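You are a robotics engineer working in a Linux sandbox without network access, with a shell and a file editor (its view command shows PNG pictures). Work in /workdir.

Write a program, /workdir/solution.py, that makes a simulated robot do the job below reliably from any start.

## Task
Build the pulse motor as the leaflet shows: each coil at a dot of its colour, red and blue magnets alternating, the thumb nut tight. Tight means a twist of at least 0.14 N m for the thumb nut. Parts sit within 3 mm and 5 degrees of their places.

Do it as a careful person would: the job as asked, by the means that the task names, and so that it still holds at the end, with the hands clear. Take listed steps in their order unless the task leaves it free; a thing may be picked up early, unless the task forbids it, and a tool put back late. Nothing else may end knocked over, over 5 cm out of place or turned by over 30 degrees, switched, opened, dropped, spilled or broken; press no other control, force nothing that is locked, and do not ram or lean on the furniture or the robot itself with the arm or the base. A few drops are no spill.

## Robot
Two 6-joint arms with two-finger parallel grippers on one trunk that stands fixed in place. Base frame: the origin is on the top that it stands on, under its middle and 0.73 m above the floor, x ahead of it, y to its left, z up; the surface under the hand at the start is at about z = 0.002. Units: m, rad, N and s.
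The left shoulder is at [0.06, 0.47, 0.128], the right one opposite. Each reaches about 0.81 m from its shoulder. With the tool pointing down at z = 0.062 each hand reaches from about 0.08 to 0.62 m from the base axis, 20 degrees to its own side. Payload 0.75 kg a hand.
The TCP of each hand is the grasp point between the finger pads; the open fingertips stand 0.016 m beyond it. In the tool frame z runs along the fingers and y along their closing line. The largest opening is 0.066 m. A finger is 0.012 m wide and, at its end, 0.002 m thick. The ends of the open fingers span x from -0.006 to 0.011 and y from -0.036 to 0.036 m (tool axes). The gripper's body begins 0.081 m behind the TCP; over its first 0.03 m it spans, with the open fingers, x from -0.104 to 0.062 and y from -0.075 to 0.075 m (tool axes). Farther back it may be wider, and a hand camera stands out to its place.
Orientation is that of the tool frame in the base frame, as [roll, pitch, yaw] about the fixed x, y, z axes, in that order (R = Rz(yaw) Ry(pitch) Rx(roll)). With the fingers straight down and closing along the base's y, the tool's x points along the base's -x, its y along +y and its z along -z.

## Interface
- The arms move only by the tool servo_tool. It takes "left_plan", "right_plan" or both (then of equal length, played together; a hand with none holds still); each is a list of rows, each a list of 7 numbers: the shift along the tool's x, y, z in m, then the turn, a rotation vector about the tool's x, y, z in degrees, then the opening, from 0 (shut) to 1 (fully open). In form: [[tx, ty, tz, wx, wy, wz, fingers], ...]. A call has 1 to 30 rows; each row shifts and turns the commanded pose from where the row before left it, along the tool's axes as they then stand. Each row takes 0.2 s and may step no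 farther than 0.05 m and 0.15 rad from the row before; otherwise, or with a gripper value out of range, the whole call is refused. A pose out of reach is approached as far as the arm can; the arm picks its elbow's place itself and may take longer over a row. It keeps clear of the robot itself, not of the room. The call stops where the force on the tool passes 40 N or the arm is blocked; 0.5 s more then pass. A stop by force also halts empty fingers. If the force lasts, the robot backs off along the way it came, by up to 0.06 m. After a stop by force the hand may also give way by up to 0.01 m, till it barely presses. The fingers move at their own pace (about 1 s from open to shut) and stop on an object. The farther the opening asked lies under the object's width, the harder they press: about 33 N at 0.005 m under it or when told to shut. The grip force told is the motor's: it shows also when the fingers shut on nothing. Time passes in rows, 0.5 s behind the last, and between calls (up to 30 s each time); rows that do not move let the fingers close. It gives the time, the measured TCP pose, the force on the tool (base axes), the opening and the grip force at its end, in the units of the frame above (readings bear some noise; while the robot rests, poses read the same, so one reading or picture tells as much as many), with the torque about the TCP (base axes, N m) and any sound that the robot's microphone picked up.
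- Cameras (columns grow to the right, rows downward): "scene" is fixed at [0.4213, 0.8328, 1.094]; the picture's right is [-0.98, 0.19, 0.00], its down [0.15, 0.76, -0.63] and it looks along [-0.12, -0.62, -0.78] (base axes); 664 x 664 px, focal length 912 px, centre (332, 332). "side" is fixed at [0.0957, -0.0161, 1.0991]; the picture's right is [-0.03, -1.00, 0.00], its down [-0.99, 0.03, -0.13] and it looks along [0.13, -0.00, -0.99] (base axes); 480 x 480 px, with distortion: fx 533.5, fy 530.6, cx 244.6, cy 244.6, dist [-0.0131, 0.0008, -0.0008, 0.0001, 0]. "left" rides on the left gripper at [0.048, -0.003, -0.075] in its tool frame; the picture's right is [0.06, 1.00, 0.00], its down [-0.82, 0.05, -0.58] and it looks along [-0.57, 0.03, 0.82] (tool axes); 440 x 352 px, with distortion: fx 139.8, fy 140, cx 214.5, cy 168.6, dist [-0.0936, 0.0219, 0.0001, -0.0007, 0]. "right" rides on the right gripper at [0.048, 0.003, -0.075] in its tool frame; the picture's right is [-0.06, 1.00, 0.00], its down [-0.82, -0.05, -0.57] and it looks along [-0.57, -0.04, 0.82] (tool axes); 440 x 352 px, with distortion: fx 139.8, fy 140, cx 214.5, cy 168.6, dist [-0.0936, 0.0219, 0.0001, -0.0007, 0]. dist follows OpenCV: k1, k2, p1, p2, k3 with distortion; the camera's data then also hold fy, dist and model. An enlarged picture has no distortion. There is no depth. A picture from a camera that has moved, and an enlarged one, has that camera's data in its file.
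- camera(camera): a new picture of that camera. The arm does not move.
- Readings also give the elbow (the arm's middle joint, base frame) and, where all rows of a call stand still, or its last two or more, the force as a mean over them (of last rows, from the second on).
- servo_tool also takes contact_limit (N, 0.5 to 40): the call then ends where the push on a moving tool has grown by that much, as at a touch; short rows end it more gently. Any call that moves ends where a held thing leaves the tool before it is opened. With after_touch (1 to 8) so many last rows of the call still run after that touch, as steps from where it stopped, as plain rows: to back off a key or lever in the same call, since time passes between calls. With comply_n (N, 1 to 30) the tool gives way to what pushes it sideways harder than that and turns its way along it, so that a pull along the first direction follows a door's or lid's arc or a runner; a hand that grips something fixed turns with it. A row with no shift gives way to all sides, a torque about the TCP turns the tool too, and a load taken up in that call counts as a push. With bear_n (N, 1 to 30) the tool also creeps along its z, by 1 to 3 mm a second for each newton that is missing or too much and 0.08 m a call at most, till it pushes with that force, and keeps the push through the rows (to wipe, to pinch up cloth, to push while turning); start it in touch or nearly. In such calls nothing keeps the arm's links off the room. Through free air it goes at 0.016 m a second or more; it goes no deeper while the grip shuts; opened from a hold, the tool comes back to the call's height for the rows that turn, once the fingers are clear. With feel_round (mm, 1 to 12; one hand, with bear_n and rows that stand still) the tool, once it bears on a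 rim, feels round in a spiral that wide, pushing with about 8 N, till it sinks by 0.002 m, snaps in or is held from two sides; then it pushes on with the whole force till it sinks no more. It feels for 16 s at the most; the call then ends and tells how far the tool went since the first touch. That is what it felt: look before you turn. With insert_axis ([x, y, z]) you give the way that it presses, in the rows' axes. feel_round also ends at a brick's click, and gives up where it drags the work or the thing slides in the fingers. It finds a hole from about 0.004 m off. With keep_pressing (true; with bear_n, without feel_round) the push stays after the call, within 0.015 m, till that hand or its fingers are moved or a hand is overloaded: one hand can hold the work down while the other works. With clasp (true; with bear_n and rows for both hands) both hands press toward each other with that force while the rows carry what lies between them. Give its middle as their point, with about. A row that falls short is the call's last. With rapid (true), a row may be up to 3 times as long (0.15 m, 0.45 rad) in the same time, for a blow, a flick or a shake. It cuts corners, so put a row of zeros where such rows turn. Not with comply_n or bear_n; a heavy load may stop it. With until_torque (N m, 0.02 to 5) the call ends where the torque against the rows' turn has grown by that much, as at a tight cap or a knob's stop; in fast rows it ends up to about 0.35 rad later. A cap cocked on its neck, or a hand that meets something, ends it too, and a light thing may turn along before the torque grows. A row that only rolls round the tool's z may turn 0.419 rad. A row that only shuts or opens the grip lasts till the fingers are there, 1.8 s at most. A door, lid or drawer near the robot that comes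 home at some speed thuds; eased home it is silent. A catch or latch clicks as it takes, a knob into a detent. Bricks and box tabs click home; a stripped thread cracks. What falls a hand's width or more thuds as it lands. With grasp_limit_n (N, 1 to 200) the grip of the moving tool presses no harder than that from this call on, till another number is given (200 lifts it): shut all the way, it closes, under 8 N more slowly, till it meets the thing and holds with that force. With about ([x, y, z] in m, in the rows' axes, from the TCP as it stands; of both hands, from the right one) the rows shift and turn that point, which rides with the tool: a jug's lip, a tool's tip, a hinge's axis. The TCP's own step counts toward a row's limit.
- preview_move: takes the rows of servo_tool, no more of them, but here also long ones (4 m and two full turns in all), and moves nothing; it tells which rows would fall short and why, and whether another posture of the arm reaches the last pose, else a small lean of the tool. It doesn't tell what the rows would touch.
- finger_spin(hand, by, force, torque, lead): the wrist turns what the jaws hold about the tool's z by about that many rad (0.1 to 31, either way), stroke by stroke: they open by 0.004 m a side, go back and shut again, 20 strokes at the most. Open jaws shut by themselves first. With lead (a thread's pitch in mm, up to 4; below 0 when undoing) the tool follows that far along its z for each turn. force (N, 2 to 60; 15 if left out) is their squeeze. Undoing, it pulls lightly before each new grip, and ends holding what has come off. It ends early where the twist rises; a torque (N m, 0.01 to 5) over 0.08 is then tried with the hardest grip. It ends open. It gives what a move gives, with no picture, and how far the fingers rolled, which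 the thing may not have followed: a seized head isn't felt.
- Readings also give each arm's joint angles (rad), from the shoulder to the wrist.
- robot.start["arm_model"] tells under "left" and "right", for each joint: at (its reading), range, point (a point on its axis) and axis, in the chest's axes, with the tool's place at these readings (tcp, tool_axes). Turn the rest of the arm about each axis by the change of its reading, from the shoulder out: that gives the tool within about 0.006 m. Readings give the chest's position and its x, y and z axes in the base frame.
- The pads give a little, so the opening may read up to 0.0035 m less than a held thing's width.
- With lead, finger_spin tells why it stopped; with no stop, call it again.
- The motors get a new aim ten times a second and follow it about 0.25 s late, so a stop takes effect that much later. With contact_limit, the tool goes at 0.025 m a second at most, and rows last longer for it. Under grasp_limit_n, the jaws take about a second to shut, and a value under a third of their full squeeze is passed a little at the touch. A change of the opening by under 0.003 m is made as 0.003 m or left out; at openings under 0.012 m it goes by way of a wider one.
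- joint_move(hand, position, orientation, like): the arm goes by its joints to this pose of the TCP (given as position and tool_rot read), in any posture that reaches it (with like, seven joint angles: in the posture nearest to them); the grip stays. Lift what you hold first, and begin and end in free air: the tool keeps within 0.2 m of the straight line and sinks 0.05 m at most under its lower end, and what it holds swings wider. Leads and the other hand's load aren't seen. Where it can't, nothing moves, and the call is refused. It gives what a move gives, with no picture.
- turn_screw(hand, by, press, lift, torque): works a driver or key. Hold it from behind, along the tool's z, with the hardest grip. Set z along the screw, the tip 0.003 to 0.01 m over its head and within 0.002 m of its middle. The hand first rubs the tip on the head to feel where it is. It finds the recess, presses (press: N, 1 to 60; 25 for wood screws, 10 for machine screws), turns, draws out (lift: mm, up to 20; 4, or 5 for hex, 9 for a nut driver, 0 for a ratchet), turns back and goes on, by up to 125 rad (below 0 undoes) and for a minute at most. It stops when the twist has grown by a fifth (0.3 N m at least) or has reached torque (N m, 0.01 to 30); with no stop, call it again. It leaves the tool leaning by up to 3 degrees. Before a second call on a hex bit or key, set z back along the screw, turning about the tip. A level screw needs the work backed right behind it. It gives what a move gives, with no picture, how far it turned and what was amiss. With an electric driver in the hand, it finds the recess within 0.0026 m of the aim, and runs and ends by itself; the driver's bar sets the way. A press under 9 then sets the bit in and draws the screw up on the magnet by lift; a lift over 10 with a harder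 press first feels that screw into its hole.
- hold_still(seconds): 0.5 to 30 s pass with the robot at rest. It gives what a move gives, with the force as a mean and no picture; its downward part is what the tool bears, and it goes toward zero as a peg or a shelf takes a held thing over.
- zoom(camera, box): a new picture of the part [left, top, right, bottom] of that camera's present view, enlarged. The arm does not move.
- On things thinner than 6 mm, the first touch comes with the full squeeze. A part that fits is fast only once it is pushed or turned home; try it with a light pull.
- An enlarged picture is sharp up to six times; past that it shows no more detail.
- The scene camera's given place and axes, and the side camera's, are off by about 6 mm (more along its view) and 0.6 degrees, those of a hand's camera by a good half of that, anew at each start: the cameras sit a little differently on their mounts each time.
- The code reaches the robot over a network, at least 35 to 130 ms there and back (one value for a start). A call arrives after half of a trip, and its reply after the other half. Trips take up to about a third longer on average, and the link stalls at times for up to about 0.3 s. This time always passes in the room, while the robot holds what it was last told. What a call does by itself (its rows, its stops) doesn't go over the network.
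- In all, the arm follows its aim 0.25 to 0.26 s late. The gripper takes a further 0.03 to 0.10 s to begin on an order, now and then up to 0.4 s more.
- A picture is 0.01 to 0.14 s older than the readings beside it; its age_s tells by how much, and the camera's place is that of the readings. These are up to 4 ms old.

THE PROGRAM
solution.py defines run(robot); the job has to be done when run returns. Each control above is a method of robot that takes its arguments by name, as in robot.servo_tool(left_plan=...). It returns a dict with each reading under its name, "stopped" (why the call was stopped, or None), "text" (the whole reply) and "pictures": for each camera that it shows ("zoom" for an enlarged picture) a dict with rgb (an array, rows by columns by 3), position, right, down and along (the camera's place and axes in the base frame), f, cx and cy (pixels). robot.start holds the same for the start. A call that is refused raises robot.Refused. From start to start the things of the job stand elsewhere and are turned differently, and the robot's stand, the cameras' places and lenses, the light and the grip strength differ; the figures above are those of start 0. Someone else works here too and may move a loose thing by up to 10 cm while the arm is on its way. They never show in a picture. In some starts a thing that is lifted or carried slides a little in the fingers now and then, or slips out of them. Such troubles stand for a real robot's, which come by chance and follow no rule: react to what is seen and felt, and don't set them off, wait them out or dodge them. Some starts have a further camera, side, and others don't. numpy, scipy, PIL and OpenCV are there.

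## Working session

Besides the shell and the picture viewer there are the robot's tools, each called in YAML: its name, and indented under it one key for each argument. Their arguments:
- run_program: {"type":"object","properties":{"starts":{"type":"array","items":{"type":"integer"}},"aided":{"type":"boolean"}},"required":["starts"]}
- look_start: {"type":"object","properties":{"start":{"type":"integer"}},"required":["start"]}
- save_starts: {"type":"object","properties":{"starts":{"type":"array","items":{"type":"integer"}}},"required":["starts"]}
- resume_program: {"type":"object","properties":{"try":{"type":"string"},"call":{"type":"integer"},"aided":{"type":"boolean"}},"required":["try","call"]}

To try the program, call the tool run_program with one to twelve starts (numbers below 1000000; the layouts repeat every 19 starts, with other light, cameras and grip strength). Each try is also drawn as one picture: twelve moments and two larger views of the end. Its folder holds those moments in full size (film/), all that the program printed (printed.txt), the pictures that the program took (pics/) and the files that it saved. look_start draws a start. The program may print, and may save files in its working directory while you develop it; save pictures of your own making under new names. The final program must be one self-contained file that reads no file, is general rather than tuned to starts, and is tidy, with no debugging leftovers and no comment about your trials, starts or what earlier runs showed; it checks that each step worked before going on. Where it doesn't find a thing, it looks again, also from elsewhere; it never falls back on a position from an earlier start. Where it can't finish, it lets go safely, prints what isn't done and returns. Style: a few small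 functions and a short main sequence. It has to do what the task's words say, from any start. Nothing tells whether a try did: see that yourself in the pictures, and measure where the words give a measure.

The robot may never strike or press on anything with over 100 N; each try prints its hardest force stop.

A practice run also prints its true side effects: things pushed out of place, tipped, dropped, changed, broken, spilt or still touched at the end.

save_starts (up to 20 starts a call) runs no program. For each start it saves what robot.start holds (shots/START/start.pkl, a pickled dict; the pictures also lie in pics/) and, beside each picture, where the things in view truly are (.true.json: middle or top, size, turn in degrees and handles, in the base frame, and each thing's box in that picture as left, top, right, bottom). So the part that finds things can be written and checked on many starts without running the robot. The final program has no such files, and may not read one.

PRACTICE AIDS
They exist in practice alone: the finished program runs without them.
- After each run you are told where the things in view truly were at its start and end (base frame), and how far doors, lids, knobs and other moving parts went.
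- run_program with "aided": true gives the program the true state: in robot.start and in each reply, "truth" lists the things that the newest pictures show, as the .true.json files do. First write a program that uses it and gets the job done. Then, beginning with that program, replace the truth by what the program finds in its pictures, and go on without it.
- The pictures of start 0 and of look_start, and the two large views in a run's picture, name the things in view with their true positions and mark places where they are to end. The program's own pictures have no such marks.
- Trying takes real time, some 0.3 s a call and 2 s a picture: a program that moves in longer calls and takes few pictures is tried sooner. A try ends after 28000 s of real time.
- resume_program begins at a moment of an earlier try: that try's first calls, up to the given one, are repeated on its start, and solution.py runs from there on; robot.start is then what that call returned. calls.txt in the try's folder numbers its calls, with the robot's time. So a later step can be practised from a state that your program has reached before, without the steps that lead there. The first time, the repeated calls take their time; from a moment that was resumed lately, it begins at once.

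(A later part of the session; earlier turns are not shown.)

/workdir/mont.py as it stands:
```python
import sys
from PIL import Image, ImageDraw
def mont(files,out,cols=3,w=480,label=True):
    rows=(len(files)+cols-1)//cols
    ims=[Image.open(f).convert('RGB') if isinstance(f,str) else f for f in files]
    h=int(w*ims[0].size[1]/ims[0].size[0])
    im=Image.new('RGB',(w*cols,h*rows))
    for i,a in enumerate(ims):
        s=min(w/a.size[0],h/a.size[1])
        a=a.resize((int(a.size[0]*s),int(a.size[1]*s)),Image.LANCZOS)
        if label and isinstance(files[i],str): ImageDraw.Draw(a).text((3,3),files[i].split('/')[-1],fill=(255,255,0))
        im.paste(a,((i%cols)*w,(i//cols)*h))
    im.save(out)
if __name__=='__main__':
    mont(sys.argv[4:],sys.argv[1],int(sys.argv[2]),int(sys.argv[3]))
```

View /workdir/v/a.png

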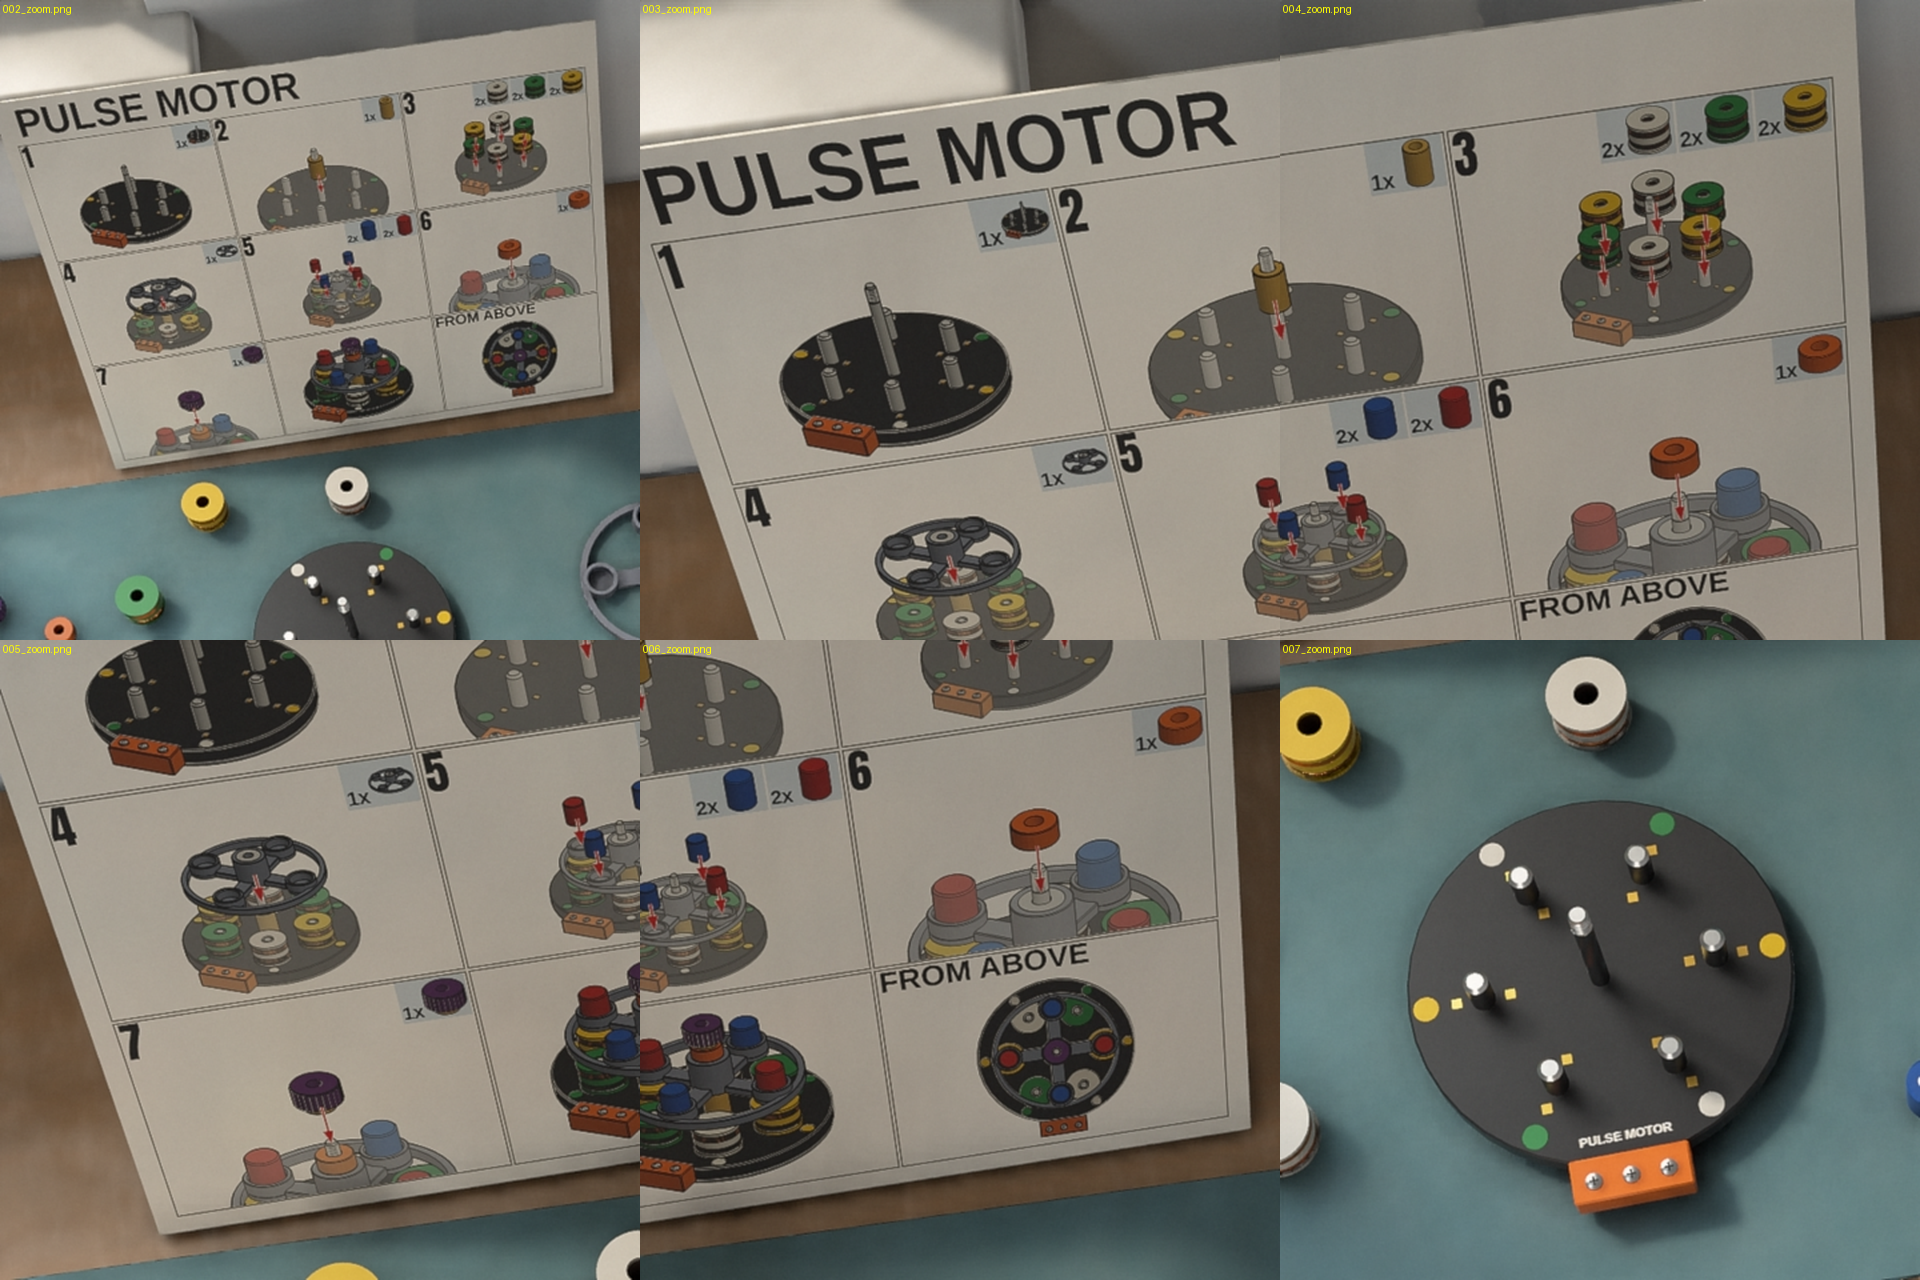

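```bash
cd /workdir
cat > explib.py <<'E'
import numpy as np, pickle, time
from scipy.spatial.transform import Rotation as Rot
np.set_printoptions(precision=4,suppress=True,linewidth=200)
def down(yaw):
    return Rot.from_euler('z',yaw,degrees=True).as_matrix()@np.diag([-1.,1,-1])
LOG=[]
class Arm:
    def __init__(s,robot,name):
        s.robot=robot; s.name=name; s.read(robot.start); s.cp=s.p.copy(); s.cR=s.R.copy(); s.g=min(1,s.gap/0.066)
    def read(s,r):
        n=s.name; s.r=r
        s.p=np.array(r[n+'_position']); s.R=Rot.from_euler('xyz',r[n+'_tool_rot']).as_matrix(); s.q=np.array(r[n+'_joint angles'])
        s.F=np.array(r[n+'_wrist_force']); s.gap=r[n+'_finger_gap']
    def go(s,p=None,R=None,g=None,step=0.03,wait=0,n=None,**kw):
        p=s.cp if p is None else np.array(p,float); R=s.cR if R is None else R
        if g is not None: s.g=g
        w=Rot.from_matrix(s.cR.T@R).as_rotvec()
        n=n or int(max(1,np.ceil(np.linalg.norm(p-s.cp)/step),np.ceil(np.linalg.norm(w)/0.14)))
        rows=[];Rc=s.cR
        for i in range(n):
            rows.append([*map(float,Rc.T@(p-s.cp)/n),*map(float,np.degrees(w/n)),float(s.g)]); Rc=Rc@Rot.from_rotvec(w/n).as_matrix()
        rows+=[[0,0,0,0,0,0,float(s.g)]]*wait
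        for i in range(0,len(rows),30):
            r=s.robot.servo_tool(**{s.name+'_plan':rows[i:i+30]},**kw)
        s.cp=p.copy(); s.cR=R.copy(); s.read(r)
        LOG.append(('go',s.name,s.cp.copy(),s.cR.copy(),{k:v for k,v in r.items() if k!='pictures'}))
        return r
    def show(s,tag=''):
        print(tag,'t',s.r['t'],'cmd',s.cp*1000,'err',np.round((s.p-s.cp)*1000,1),'rot',np.round(np.degrees(Rot.from_matrix(s.R@s.cR.T).as_rotvec()),2),'F',s.F,'gap',s.gap,s.r['stopped'] or '')
    def pic(s,box=None,cam=None):
        cam=cam or s.name
        r=s.robot.zoom(camera=cam,box=[int(b) for b in box]) if box is not None else s.robot.camera(camera=cam)
        p=list(r['pictures'].values())[0]
        LOG.append(('pic',cam,box,p,r.get('truth'),{k:v for k,v in s.r.items() if k not in('pictures','truth')}))
        return p
def proj(p, X):
    d=np.array(X)-p['position']
    return np.array([p['cx']+p['f']*(d@p['right'])/(d@p['along']), p['cy']+p['f']*(d@p['down'])/(d@p['along'])])
def box_at(p,X,r):
    u,v=proj(p,X); h=r*p['f']/((np.array(X)-p['position'])@p['along']); return [u-h,v-h,u+h,v+h]
def truth(r,name):
    return [t for t in r['truth'] if t['name']==name]
def dump(): pickle.dump(LOG,open('log.pkl','wb'))
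E
cat explib.py > solution.py; cat >> solution.py <<'E'
def run(robot):
    L=Arm(robot,'left'); Rr=Arm(robot,'right')
    b=np.array(truth(robot.start,'stator base')[0]['centre'])
    Rr.go([0.25,-0.35,0.25],down(0)); Rr.show()
    L.go([b[0],b[1],0.16],down(0)); L.show()
    for i in range(3): L.go(); L.show('still')
    r=robot.camera(camera='left'); print(r['text'])
    for box in ([0,0,440,352],[100,0,340,240],[150,50,250,130],[180,100,239,159]):
        t0=time.time(); p=L.pic(box); print(box,p['rgb'].shape,p['f'],p['cx'],p['cy'],time.time()-t0)
    for ax in range(3):
        for sg in (1,-1):
            for i in range(12):
                d=np.zeros(3); d[ax]=sg*0.001
                L.go(L.cp+d); L.show('ax%d'%ax); print('    ',L.q)
            L.pic([100,0,340,240])
    dump()
E
```

```text
(no output)
```

run_program:
  starts: [0]
  aided: true

```text
start 0: the program ran to its end; ended at 69 s after 88 calls; force stops 0; side effects: none; picture: runs/003_start0/film.png
truly, at the start (base frame, m): stator base middle [0.347, -0.007, 0.047], turned -91.0 degrees; yellow stator coil middle [0.215, 0.14, 0.013], turned -104.0 degrees; green stator coil middle [0.42, 0.232, 0.013], turned -43.0 degrees; white stator coil middle [0.411, 0.169, 0.013], turned 103.0 degrees; yellow stator coil middle [0.482, 0.143, 0.013], turned -179.0 degrees; green stator coil middle [0.149, 0.143, 0.011], turned 130.0 degrees; white stator coil middle [0.299, 0.173, 0.013], turned 121.0 degrees; brass spacer middle [0.19, 0.086, 0.013], turned -140.0 degrees; magnet rotor middle [0.392, -0.324, 0.016], turned -177.0 degrees; red magnet plug middle [0.163, -0.167, 0.012], turned -126.0 degrees; blue magnet plug middle [0.437, -0.118, 0.014], turned -173.0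 degrees; red magnet plug middle [0.224, -0.082, 0.014], turned -13.0 degrees; blue magnet plug middle [0.165, -0.306, 0.012], turned -143.0 degrees; thrust collar middle [0.194, 0.322, 0.005], turned 96.0 degrees; thumb nut middle [0.386, 0.296, 0.011], turned -42.0 degrees; terminal nut middle [0.335, 0.38, 0.011], turned -90.0 degrees
truly, at the end (base frame, m): stator base middle [0.347, -0.007, 0.047], turned -91.0 degrees; yellow stator coil middle [0.215, 0.14, 0.013], turned -104.0 degrees; green stator coil middle [0.42, 0.232, 0.013], turned -43.0 degrees; white stator coil middle [0.411, 0.169, 0.013], turned 103.0 degrees; yellow stator coil middle [0.482, 0.143, 0.013], turned -179.0 degrees; green stator coil middle [0.149, 0.143, 0.011], turned 130.0 degrees; white stator coil middle [0.299, 0.173, 0.013], turned 121.0 degrees; brass spacer middle [0.19, 0.086, 0.013], turned -140.0 degrees; magnet rotor middle [0.392, -0.324, 0.016], turned -177.0 degrees; red magnet plug middle [0.163, -0.167, 0.012], turned -126.0 degrees; blue magnet plug middle [0.437, -0.118, 0.014], turned -173.0 degrees; red magnet plug middle [0.224, -0.082, 0.014], turned -13.0 degrees; blue magnet plug middle [0.165, -0.306, 0.012], turned -143.0 degrees; thrust collar middle [0.194, 0.322, 0.005], turned 96.0 degrees; thumb nut middle [0.386, 0.296, 0.011], turned -42.0 degrees; leaflet middle [0.62, 0.007, 0.133], turned -90.0 degrees
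    [ 1.028  0.916  0.     0.297 -0.002  1.932  1.028]
ax2 t 56.5 cmd [347.  -7. 170.] err [-0.4  2.2 -0.5] rot [0.21 0.   0.09] F [-2.7  4.1 -1. ] gap 0.066 
     [ 1.028  0.925  0.     0.278 -0.002  1.943  1.028]
ax2 t 57.4 cmd [347.  -7. 171.] err [-0.6  2.5  0.3] rot [ 0.21 -0.11  0.09] F [-2.8  4.2 -1. ] gap 0.066 
     [ 1.028  0.925  0.     0.271 -0.002  1.948  1.028]
ax2 t 58.2 cmd [347.  -7. 172.] err [-0.7  2.4 -0.4] rot [ 0.21 -0.11  0.09] F [-1.8  3.4 -1. ] gap 0.066 
     [ 1.028  0.934  0.     0.253 -0.002  1.958  1.028]
ax2 t 59.2 cmd [347.  -7. 171.] err [-0.6  2.1  0.1] rot [ 0.21 -0.11  0.09] F [-2.9  4.9  0.1] gap 0.066 
     [ 1.028  0.937  0.     0.246 -0.002  1.96   1.028]
ax2 t 60.0 cmd [347.  -7. 170.] err [-0.4  1.4  1.2] rot [ 0.02 -0.17  0.09] F [0.7 0.  0.5] gap 0.066 
     [ 1.028  0.941  0.     0.239 -0.002  1.96   1.028]
ax2 t 60.9 cmd [347.  -7. 169.] err [-0.1  0.9 -0.7] rot [0.21 0.   0.09] F [ 0.8 -1.3  0.1] gap 0.066 
     [ 1.03   0.942  0.     0.246 -0.002  1.955  1.028]
ax2 t 61.7 cmd [347.  -7. 168.] err [ 0.2  0.5 -1.7] rot [0.21 0.   0.09] F [ 1.6 -2.3  0.7] gap 0.066 
     [ 1.03   0.944  0.     0.251 -0.002  1.95   1.028]
ax2 t 62.5 cmd [347.  -7. 167.] err [  0.4   0.3 -11.3] rot [0.89 0.4  0.03] F [ 5.4 -8.3  1.8] gap 0.066 
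     [ 1.03   0.918  0.     0.339 -0.002  1.902  1.028]
ax2 t 63.4 cmd [347.  -7. 166.] err [  0.3   0.2 -10.5] rot [0.89 0.4  0.03] F [ 4.7 -6.8  1.3] gap 0.066 
     [ 1.03   0.918  0.     0.342 -0.002  1.901  1.028]
ax2 t 64.2 cmd [347.  -7. 165.] err [  0.    0.5 -12. ] rot [1.01 0.4  0.03] F [ 6.6 -9.6  2. ] gap 0.066 
     [ 1.03   0.904  0.     0.375 -0.002  1.88   1.028]
ax2 t 65.0 cmd [347.  -7. 164.] err [  0.    0.5 -10.9] rot [1.01 0.4  0.03] F [ 2.3 -3.  -0.9] gap 0.066 
     [ 1.03   0.904  0.     0.375 -0.002  1.881  1.028]
ax2 t 66.1 cmd [347.  -7. 163.] err [  0.4   0.1 -11.3] rot [1.01 0.4  0.03] F [  6.5 -10.2   2. ] gap 0.066 
     [ 1.03   0.902  0.     0.386 -0.002  1.873  1.028]
ax2 t 66.9 cmd [347.  -7. 162.] err [  0.3   0.  -12.2] rot [1.01 0.4  0.03] F [  6.8 -11.1   1.3] gap 0.066 
     [ 1.03   0.899  0.     0.398 -0.002  1.864  1.028]
ax2 t 67.7 cmd [347.  -7. 161.] err [  0.    0.3 -11.3] rot [1.01 0.4  0.03] F [  6.8 -11.6   2.4] gap 0.066 
     [ 1.03   0.89   0.     0.414 -0.002  1.857  1.028]
ax2 t 68.5 cmd [347.  -7. 160.] err [  0.    0.3 -11.6] rot [1.01 0.4  0.03] F [  7.7 -11.3   2.4] gap 0.066 
     [ 1.03   0.887  0.     0.426 -0.002  1.848  1.028]
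```

```bash
cd /workdir; cat runs/003_start0/printed.txt | sed 's/gap 0.066[0-9]* //' | paste -sd' ' | sed 's/ ax/\nax/g; s/ still/\nstill/g; s/  */ /g' | head -58; python3 mont.py v/a.png 3 640 $(ls runs/003_start0/pics/*.png | grep -v 000_ | head -6)
```

```text
 t 2.0 cmd [ 250. -350. 250.] err [0. 1.6 0.8] rot [ 0.49 -0.12 -0.21] F [2.2 2.1 1.7] t 3.8 cmd [347. -7. 160.] err [1.1 1.5 0.2] rot [ 0.49 0.11 -0.09] F [-4.2 7.8 -2.1] 
still t 4.7 cmd [347. -7. 160.] err [1.6 0.7 0.6] rot [ 0.38 -0. -0.09] F [-4.1 6.7 -2.7] 
still t 5.5 cmd [347. -7. 160.] err [1.6 0.7 0.7] rot [ 0.38 -0. -0.09] F [-3.5 7.5 -2.1] 
still t 6.3 cmd [347. -7. 160.] err [1.6 0.6 0.7] rot [ 0.38 -0. -0.09] F [-2.9 7.2 -1.7] taken [0, 0, 440, 352] (351, 440, 3) 125.7 214.8 167.8 0.6509590148925781 [100, 0, 340, 240] (351, 440, 3) 185.4 211.6 247.4 0.6487293243408203 [150, 50, 250, 130] (351, 440, 3) 549.0 281.8 503.1 0.6072494983673096 [180, 100, 239, 159] (351, 440, 3) 806.2 249.7 406.2 0.6625757217407227
ax0 t 7.8 cmd [348. -7. 160.] err [ 1.1 -0.3 0.9] rot [ 0.26 -0.11 -0.03] F [-2.9 4.8 -0.3] [ 1.028 0.948 0. 0.262 -0.003 1.937 1.025]
ax0 t 8.7 cmd [349. -7. 160.] err [-0.1 -0.2 1.3] rot [0.38 0. 0.03] F [-2.7 3.6 0.6] [ 1.028 0.955 0. 0.246 -0.003 1.946 1.025]
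ax0 t 9.5 cmd [350. -7. 160.] err [-0.8 -0.6 0.6] rot [0.38 0. 0.03] F [-1.6 3.1 0.6] [ 1.028 0.962 0. 0.234 -0.003 1.951 1.025]
ax0 t 10.3 cmd [351. -7. 160.] err [-1.4 -1.1 0.9] rot [ 0.32 -0.11 0.02] F [-1.2 2.2 1.3] [ 1.028 0.967 0. 0.225 -0.003 1.953 1.025]
ax0 t 11.2 cmd [352. -7. 160.] err [-2.4 -1. 0.6] rot [ 0.32 -0.11 0.02] F [-2.6 2.1 1. ] [ 1.028 0.969 0. 0.222 -0.003 1.957 1.025]
ax0 t 12.0 cmd [353. -7. 160.] err [-2.5 -0.7 0.5] rot [0.09 0. 0.09] F [-1.6 1.8 2.1] [ 1.025 0.97 0. 0.218 -0.002 1.955 1.025]
ax0 t 12.8 cmd [354. -7. 160.] err [-3.4 -0.8 0.5] rot [0.09 0. 0.09] F [-0.6 0.9 0.9] [1.025 0.97 0. 0.218 0. 1.955 1.025]
ax0 t 13.7 cmd [355. -7. 160.] err [-2.7 -1.3 -2.2] rot [ 0.09 -0.11 0.09] F [ 0.1 -1.3 0.2] [1.023 0.976 0. 0.216 0. 1.95 1.023]
ax0 t 14.5 cmd [356. -7. 160.] err [-3.7 -1.2 -2.3] rot [0.09 0. 0.09] F [-0.2 -0.5 0.6] [1.023 0.976 0. 0.216 0. 1.95 1.023]
ax0 t 15.3 cmd [357. -7. 160.] err [-4.6 -1.1 -2.4] rot [0.09 0. 0.09] F [ 0. -1.5 -0.1] [1.023 0.976 0. 0.218 0. 1.95 1.023]
ax0 t 16.1 cmd [358. -7. 160.] err [-5.1 -0.8 -3. ] rot [ 0.21 -0. -0.03] F [ 0.7 -1.3 0.1] [1.021 0.977 0. 0.218 0. 1.95 1.021]
ax0 t 17.0 cmd [359. -7. 160.] err [-5.8 -0.5 -3.1] rot [ 0.21 -0. -0.03] F [ 0. -0.1 0.3] [1.021 0.976 0. 0.222 0. 1.948 1.019]
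ax0 t 17.9 cmd [358. -7. 160.] err [-4.7 -0.5 -3.1] rot [ 0.21 -0. -0.03] F [-0.3 -0.3 -0.4] [1.019 0.976 0. 0.222 0. 1.948 1.019]
ax0 t 18.8 cmd [357. -7. 160.] err [ -3.4 -0.5 -12.2] rot [1.01 0.52 0.03] F [ 2.4 -3.8 -1.8] [ 1.019 0.981 0. 0.244 -0.002 1.937 1.019]
ax0 t 19.6 cmd [356. -7. 160.] err [ -2.2 -0.6 -11.9] rot [1.01 0.52 0.03] F [ 2.3 -4. -1.5] [ 1.019 0.979 0. 0.246 -0.002 1.936 1.019]
ax0 t 20.4 cmd [355. -7. 160.] err [ -1.5 -0.1 -11.5] rot [1.01 0.52 0.03] F [ 2.9 -4.2 -1.4] [ 1.019 0.972 0. 0.257 -0.002 1.932 1.019]
ax0 t 21.3 cmd [354. -7. 160.] err [ -0.7 0.3 -11.2] rot [1.01 0.52 0.03] F [ 3.6 -5.4 -0.6] [ 1.019 0.956 0. 0.286 -0.002 1.916 1.019]
ax0 t 22.1 cmd [353. -7. 160.] err [ 0.2 0.3 -10.7] rot [0.89 0.52 0.03] F [ 4.5 -7.8 0.1] [ 1.019 0.946 0. 0.309 -0.002 1.906 1.019]
ax0 t 22.9 cmd [352. -7. 160.] err [ 0.6 1.3 -10.7] rot [0.89 0.4 0.03] F [ 5.6 -9.6 1. ] [ 1.019 0.918 0. 0.363 -0.002 1.878 1.019]
ax0 t 23.8 cmd [351. -7. 160.] err [ 0.7 2.5 -10.6] rot [1.18 0.57 0.03] F [-1. 3.1 -2.2] [ 1.019 0.918 0. 0.361 -0.002 1.887 1.019]
ax0 t 24.6 cmd [350. -7. 160.] err [ 1.9 1.3 -10.7] rot [0.89 0.4 0.09] F [ 6.7 -9.4 1.3] [ 1.021 0.915 0. 0.368 -0.002 1.878 1.021]
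ax0 t 25.4 cmd [349. -7. 160.] err [ 2.4 1.2 -11.2] rot [0.89 0.4 0.09] F [ 6.1 -10.6 2. ] [ 1.023 0.909 0. 0.382 -0.002 1.869 1.021]
ax0 t 26.3 cmd [348. -7. 160.] err [ 2.2 0.9 -11. ] rot [0.89 0.4 0.09] F [ 6.1 -9.6 0.9] [ 1.025 0.906 0. 0.387 -0.002 1.868 1.025]
ax0 t 27.2 cmd [347. -7. 160.] err [ 1.2 1.6 -10.3] rot [0.89 0.4 0.09] F [ 4.7 -5.7 -0.2] [ 1.026 0.881 0. 0.431 -0.002 1.847 1.026]
ax1 t 28.1 cmd [347. -6. 160.] err [ 0.8 1.1 -10.3] rot [ 0.89 0.4 -0.04] F [ 7.4 -11.5 2. ] [ 1.026 0.873 0. 0.449 -0.002 1.838 1.026]
ax1 t 29.0 cmd [347. -5. 160.] err [ 0.2 0.9 -10.7] rot [ 1.01 0.4 -0.04] F [ 6.7 -13.5 2.1] [ 1.026 0.864 0. 0.466 -0.002 1.829 1.026]
ax1 t 29.8 cmd [347. -4. 160.] err [ -0.5 1.2 -10.1] rot [ 0.89 0.4 -0.04] F [ 7.9 -12.7 2.2] [ 1.026 0.846 0. 0.497 -0.002 1.815 1.026]
ax1 t 30.7 cmd [347. -3. 160.] err [ -0.7 0.5 -10.2] rot [ 0.89 0.4 -0.04] F [ 7. -12.9 2.9] [ 1.026 0.841 0. 0.508 -0.002 1.81 1.026]
ax1 t 31.6 cmd [347. -2. 160.] err [ -0.9 0. -10.3] rot [ 0.89 0.4 -0.04] F [ 7.4 -13.4 3.9] [ 1.026 0.838 0. 0.517 -0.002 1.806 1.026]
ax1 t 32.4 cmd [347. -1. 160.] err [ -1.1 -0.6 -10.4] rot [ 0.89 0.4 -0.04] F [ 7.4 -12.3 2.9] [ 1.026 0.833 0. 0.525 -0.002 1.803 1.026]
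ax1 t 33.2 cmd [347. 0. 160.] err [ -1.8 -0.5 -10.9] rot [ 0.89 0.4 -0.04] F [ 7.7 -12.7 3.5] [ 1.026 0.819 0. 0.553 -0.002 1.787 1.026]
ax1 t 34.0 cmd [347. 1. 160.] err [ -1.9 -1.4 -11. ] rot [ 0.89 0.4 -0.04] F [ 7.3 -11.9 2.8] [ 1.026 0.817 0. 0.555 -0.002 1.787 1.026]
ax1 t 34.9 cmd [347. 2. 160.] err [ -2.6 -1.4 -10.4] rot [ 0.89 0.4 -0.04] F [ 7.2 -13. 3.7] [ 1.026 0.805 0. 0.578 -0.002 1.777 1.026]
ax1 t 35.7 cmd [347. 3. 160.] err [ -3.1 -1.8 -11.2] rot [ 0.89 0.4 -0.04] F [ 7.5 -12.2 2.7] [ 1.026 0.798 0. 0.592 -0.002 1.77 1.026]
ax1 t 36.5 cmd [347. 4. 160.] err [ -3.3 -1.9 -10.3] rot [ 0.89 0.4 -0.04] F [ 7.5 -13.7 2.8] [ 1.026 0.792 0. 0.6 -0.002 1.766 1.026]
ax1 t 37.4 cmd [347. 5. 160.] err [ -3.3 -2.1 -10.7] rot [0.89 0.4 0.09] F [ 7.6 -12.3 2.9] [ 1.026 0.787 0. 0.613 -0.002 1.759 1.026]
ax1 t 38.4 cmd [347. 4. 160.] err [ -3.3 -1. -10.5] rot [0.89 0.4 0.09] F [ 2.1 -4.5 0.1] [ 1.026 0.785 0. 0.613 -0.002 1.761 1.026]
ax1 t 39.4 cmd [347. 3. 160.] err [-3.3 0.4 -7.9] rot [0.89 0.4 0.09] F [-4. 5.2 -3.4] [ 1.025 0.785 0. 0.604 -0.002 1.77 1.026]
ax1 t 40.2 cmd [347. 2. 160.] err [-3.2 1. -4.1] rot [0.61 0.23 0.09] F [-5.3 7.6 -3.5] [ 1.025 0.787 0. 0.59 -0.002 1.777 1.026]
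ax1 t 41.2 cmd [347. 1. 160.] err [-2.5 1.3 0.6] rot [0.21 0. 0.09] F [-5.6 10.3 -3.8] [ 1.025 0.787 0. 0.572 -0.002 1.785 1.026]
ax1 t 42.0 cmd [347. 0. 160.] err [-2.4 2.2 1.1] rot [0.21 0. 0.09] F [-7. 11. -3.6] [ 1.025 0.789 0. 0.569 -0.002 1.787 1.026]
ax1 t 42.9 cmd [347. -1. 160.] err [-1.9 2.2 0.2] rot [0.21 0. 0.09] F [-6.3 11.2 -3.9] [ 1.025 0.799 0. 0.553 -0.002 1.794 1.026]
ax1 t 43.7 cmd [347. -2. 160.] err [-1.4 2.5 0.5] rot [0.21 0. 0.09] F [-5.8 10. -4. ] [ 1.025 0.808 0. 0.534 -0.002 1.803 1.026]
ax1 t 44.5 cmd [347. -3. 160.] err [-0.7 1.9 1. ] rot [0.21 0. 0.09] F [-6.2 11.2 -3.9] [ 1.025 0.826 0. 0.501 -0.002 1.819 1.026]
ax1 t 45.3 cmd [347. -4. 160.] err [-0.7 2.8 1. ] rot [0.21 0. 0.09] F [-6.3 10.7 -3. ] [ 1.026 0.826 0. 0.499 -0.002 1.82 1.026]
ax1 t 46.2 cmd [347. -5. 160.] err [0. 2.7 0.7] rot [0.21 0. 0.09] F [-6. 12. -4.7] [ 1.026 0.84 0. 0.475 -0.002 1.831 1.026]
ax1 t 47.0 cmd [347. -6. 160.] err [0.1 3.4 0.3] rot [0.21 0. 0.09] F [-6. 9.9 -4. ] [ 1.026 0.841 0. 0.473 -0.002 1.831 1.026]
ax1 t 47.8 cmd [347. -7. 160.] err [0.4 3.4 0.2] rot [0.21 0. 0.09] F [-4.1 8. -2.2] [ 1.026 0.855 0. 0.447 -0.002 1.843 1.026]
ax2 t 48.8 cmd [347. -7. 161.] err [-0.3 2.9 -0.3] rot [0.21 0. 0.09] F [-6.4 9.6 -2.6] [ 1.028 0.86 0. 0.435 -0.002 1.85 1.028]
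ax2 t 49.6 cmd [347. -7. 162.] err [-0.2 3.2 -0.1] rot [0.32 0. 0.09] F [-6.7 11.3 -3.2] [ 1.028 0.86 0. 0.431 -0.002 1.855 1.028]
ax2 t 50.5 cmd [347. -7. 163.] err [-0.2 2.6 0. ] rot [0.21 0. 0.09] F [-4.7 9.8 -3. ] [ 1.028 0.869 0. 0.408 -0.002 1.868 1.028]
ax2 t 51.3 cmd [347. -7. 164.] err [-0.5 2.8 0.4] rot [0.21 0. 0.09] F [-4.2 9.3 -3.2] [ 1.028 0.873 0. 0.398 -0.002 1.874 1.028]
ax2 t 52.1 cmd [347. -7. 165.] err [-0.5 3.1 0.5] rot [0.21 0. 0.09] F [-4.6 9.2 -2.6] [ 1.028 0.878 0. 0.384 -0.002 1.883 1.028]
ax2 t 53.0 cmd [347. -7. 166.] err [-0.3 2.6 0. ] rot [0.21 0. 0.09] F [-5.1 9. -2.3] [ 1.028 0.888 0. 0.361 -0.002 1.895 1.028]
```

View /workdir/v/a.png

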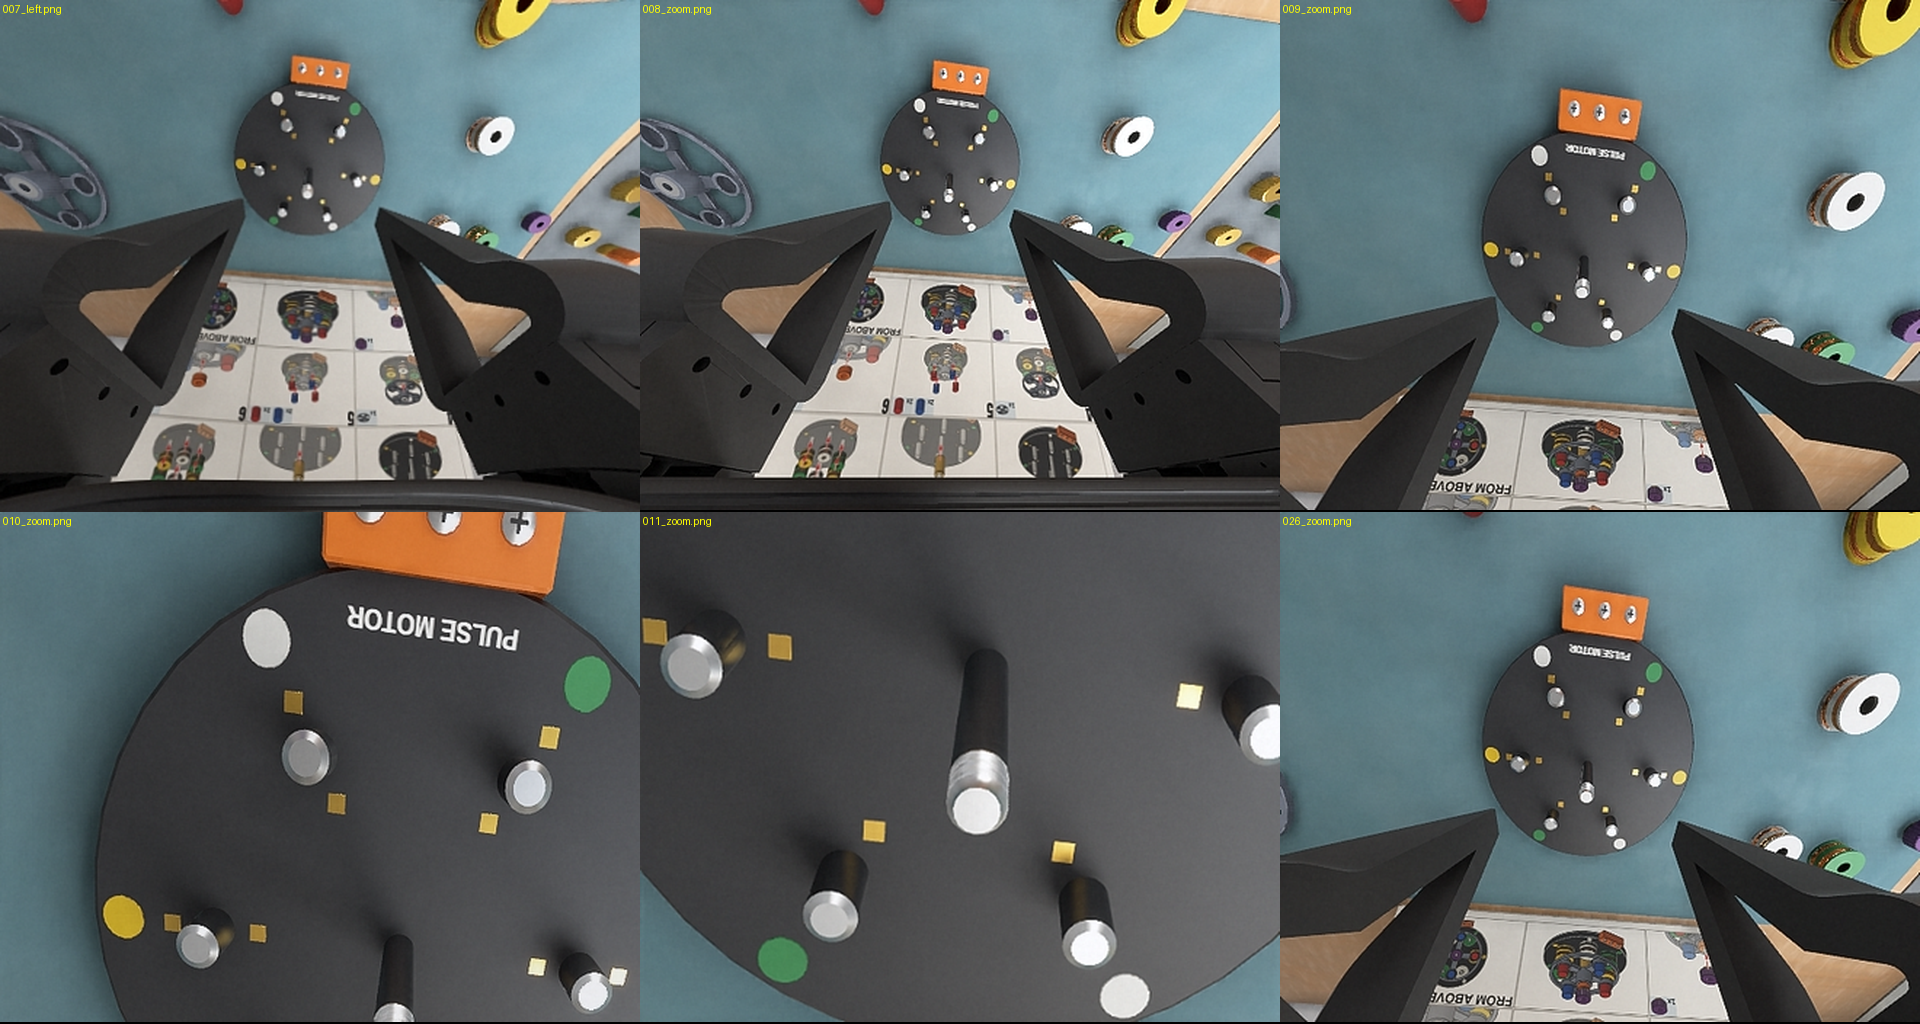

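save_starts:
  starts: [19,20,21,22,23,24,25,26,27,28,29,30,31,32,33,34,35,36,37]

```text
shots/19: start.pkl, pics/000_scene.true.json, pics/000_right.true.json, pics/000_left.true.json, pics/000_side.true.json
shots/20: start.pkl, pics/000_scene.true.json, pics/000_right.true.json, pics/000_left.true.json, pics/000_side.true.json
shots/21: start.pkl, pics/000_scene.true.json, pics/000_right.true.json, pics/000_left.true.json, pics/000_side.true.json
shots/22: start.pkl, pics/000_scene.true.json, pics/000_right.true.json, pics/000_left.true.json, pics/000_side.true.json
shots/23: start.pkl, pics/000_scene.true.json, pics/000_right.true.json, pics/000_left.true.json, pics/000_side.true.json
shots/24: start.pkl, pics/000_scene.true.json, pics/000_right.true.json, pics/000_left.true.json, pics/000_side.true.json
shots/25: start.pkl, pics/000_scene.true.json, pics/000_right.true.json, pics/000_left.true.json, pics/000_side.true.json
shots/26: start.pkl, pics/000_scene.true.json, pics/000_right.true.json, pics/000_left.true.json, pics/000_side.true.json
shots/27: start.pkl, pics/000_scene.true.json, pics/000_right.true.json, pics/000_left.true.json, pics/000_side.true.json
shots/28: start.pkl, pics/000_scene.true.json, pics/000_right.true.json, pics/000_left.true.json, pics/000_side.true.json
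shots/29: start.pkl, pics/000_scene.true.json, pics/000_right.true.json, pics/000_left.true.json, pics/000_side.true.json
shots/30: start.pkl, pics/000_scene.true.json, pics/000_right.true.json, pics/000_left.true.json, pics/000_side.true.json
shots/31: start.pkl, pics/000_scene.true.json, pics/000_right.true.json, pics/000_left.true.json, pics/000_side.true.json
shots/32: start.pkl, pics/000_scene.true.json, pics/000_right.true.json, pics/000_left.true.json, pics/000_side.true.json
shots/33: start.pkl, pics/000_scene.true.json, pics/000_right.true.json, pics/000_left.true.json, pics/000_side.true.json
shots/34: start.pkl, pics/000_scene.true.json, pics/000_right.true.json, pics/000_left.true.json, pics/000_side.true.json
shots/35: start.pkl, pics/000_scene.true.json, pics/000_right.true.json, pics/000_left.true.json, pics/000_side.true.json
shots/36: start.pkl, pics/000_scene.true.json, pics/000_right.true.json, pics/000_left.true.json, pics/000_side.true.json
shots/37: start.pkl, pics/000_scene.true.json, pics/000_right.true.json, pics/000_left.true.json, pics/000_side.true.json
```

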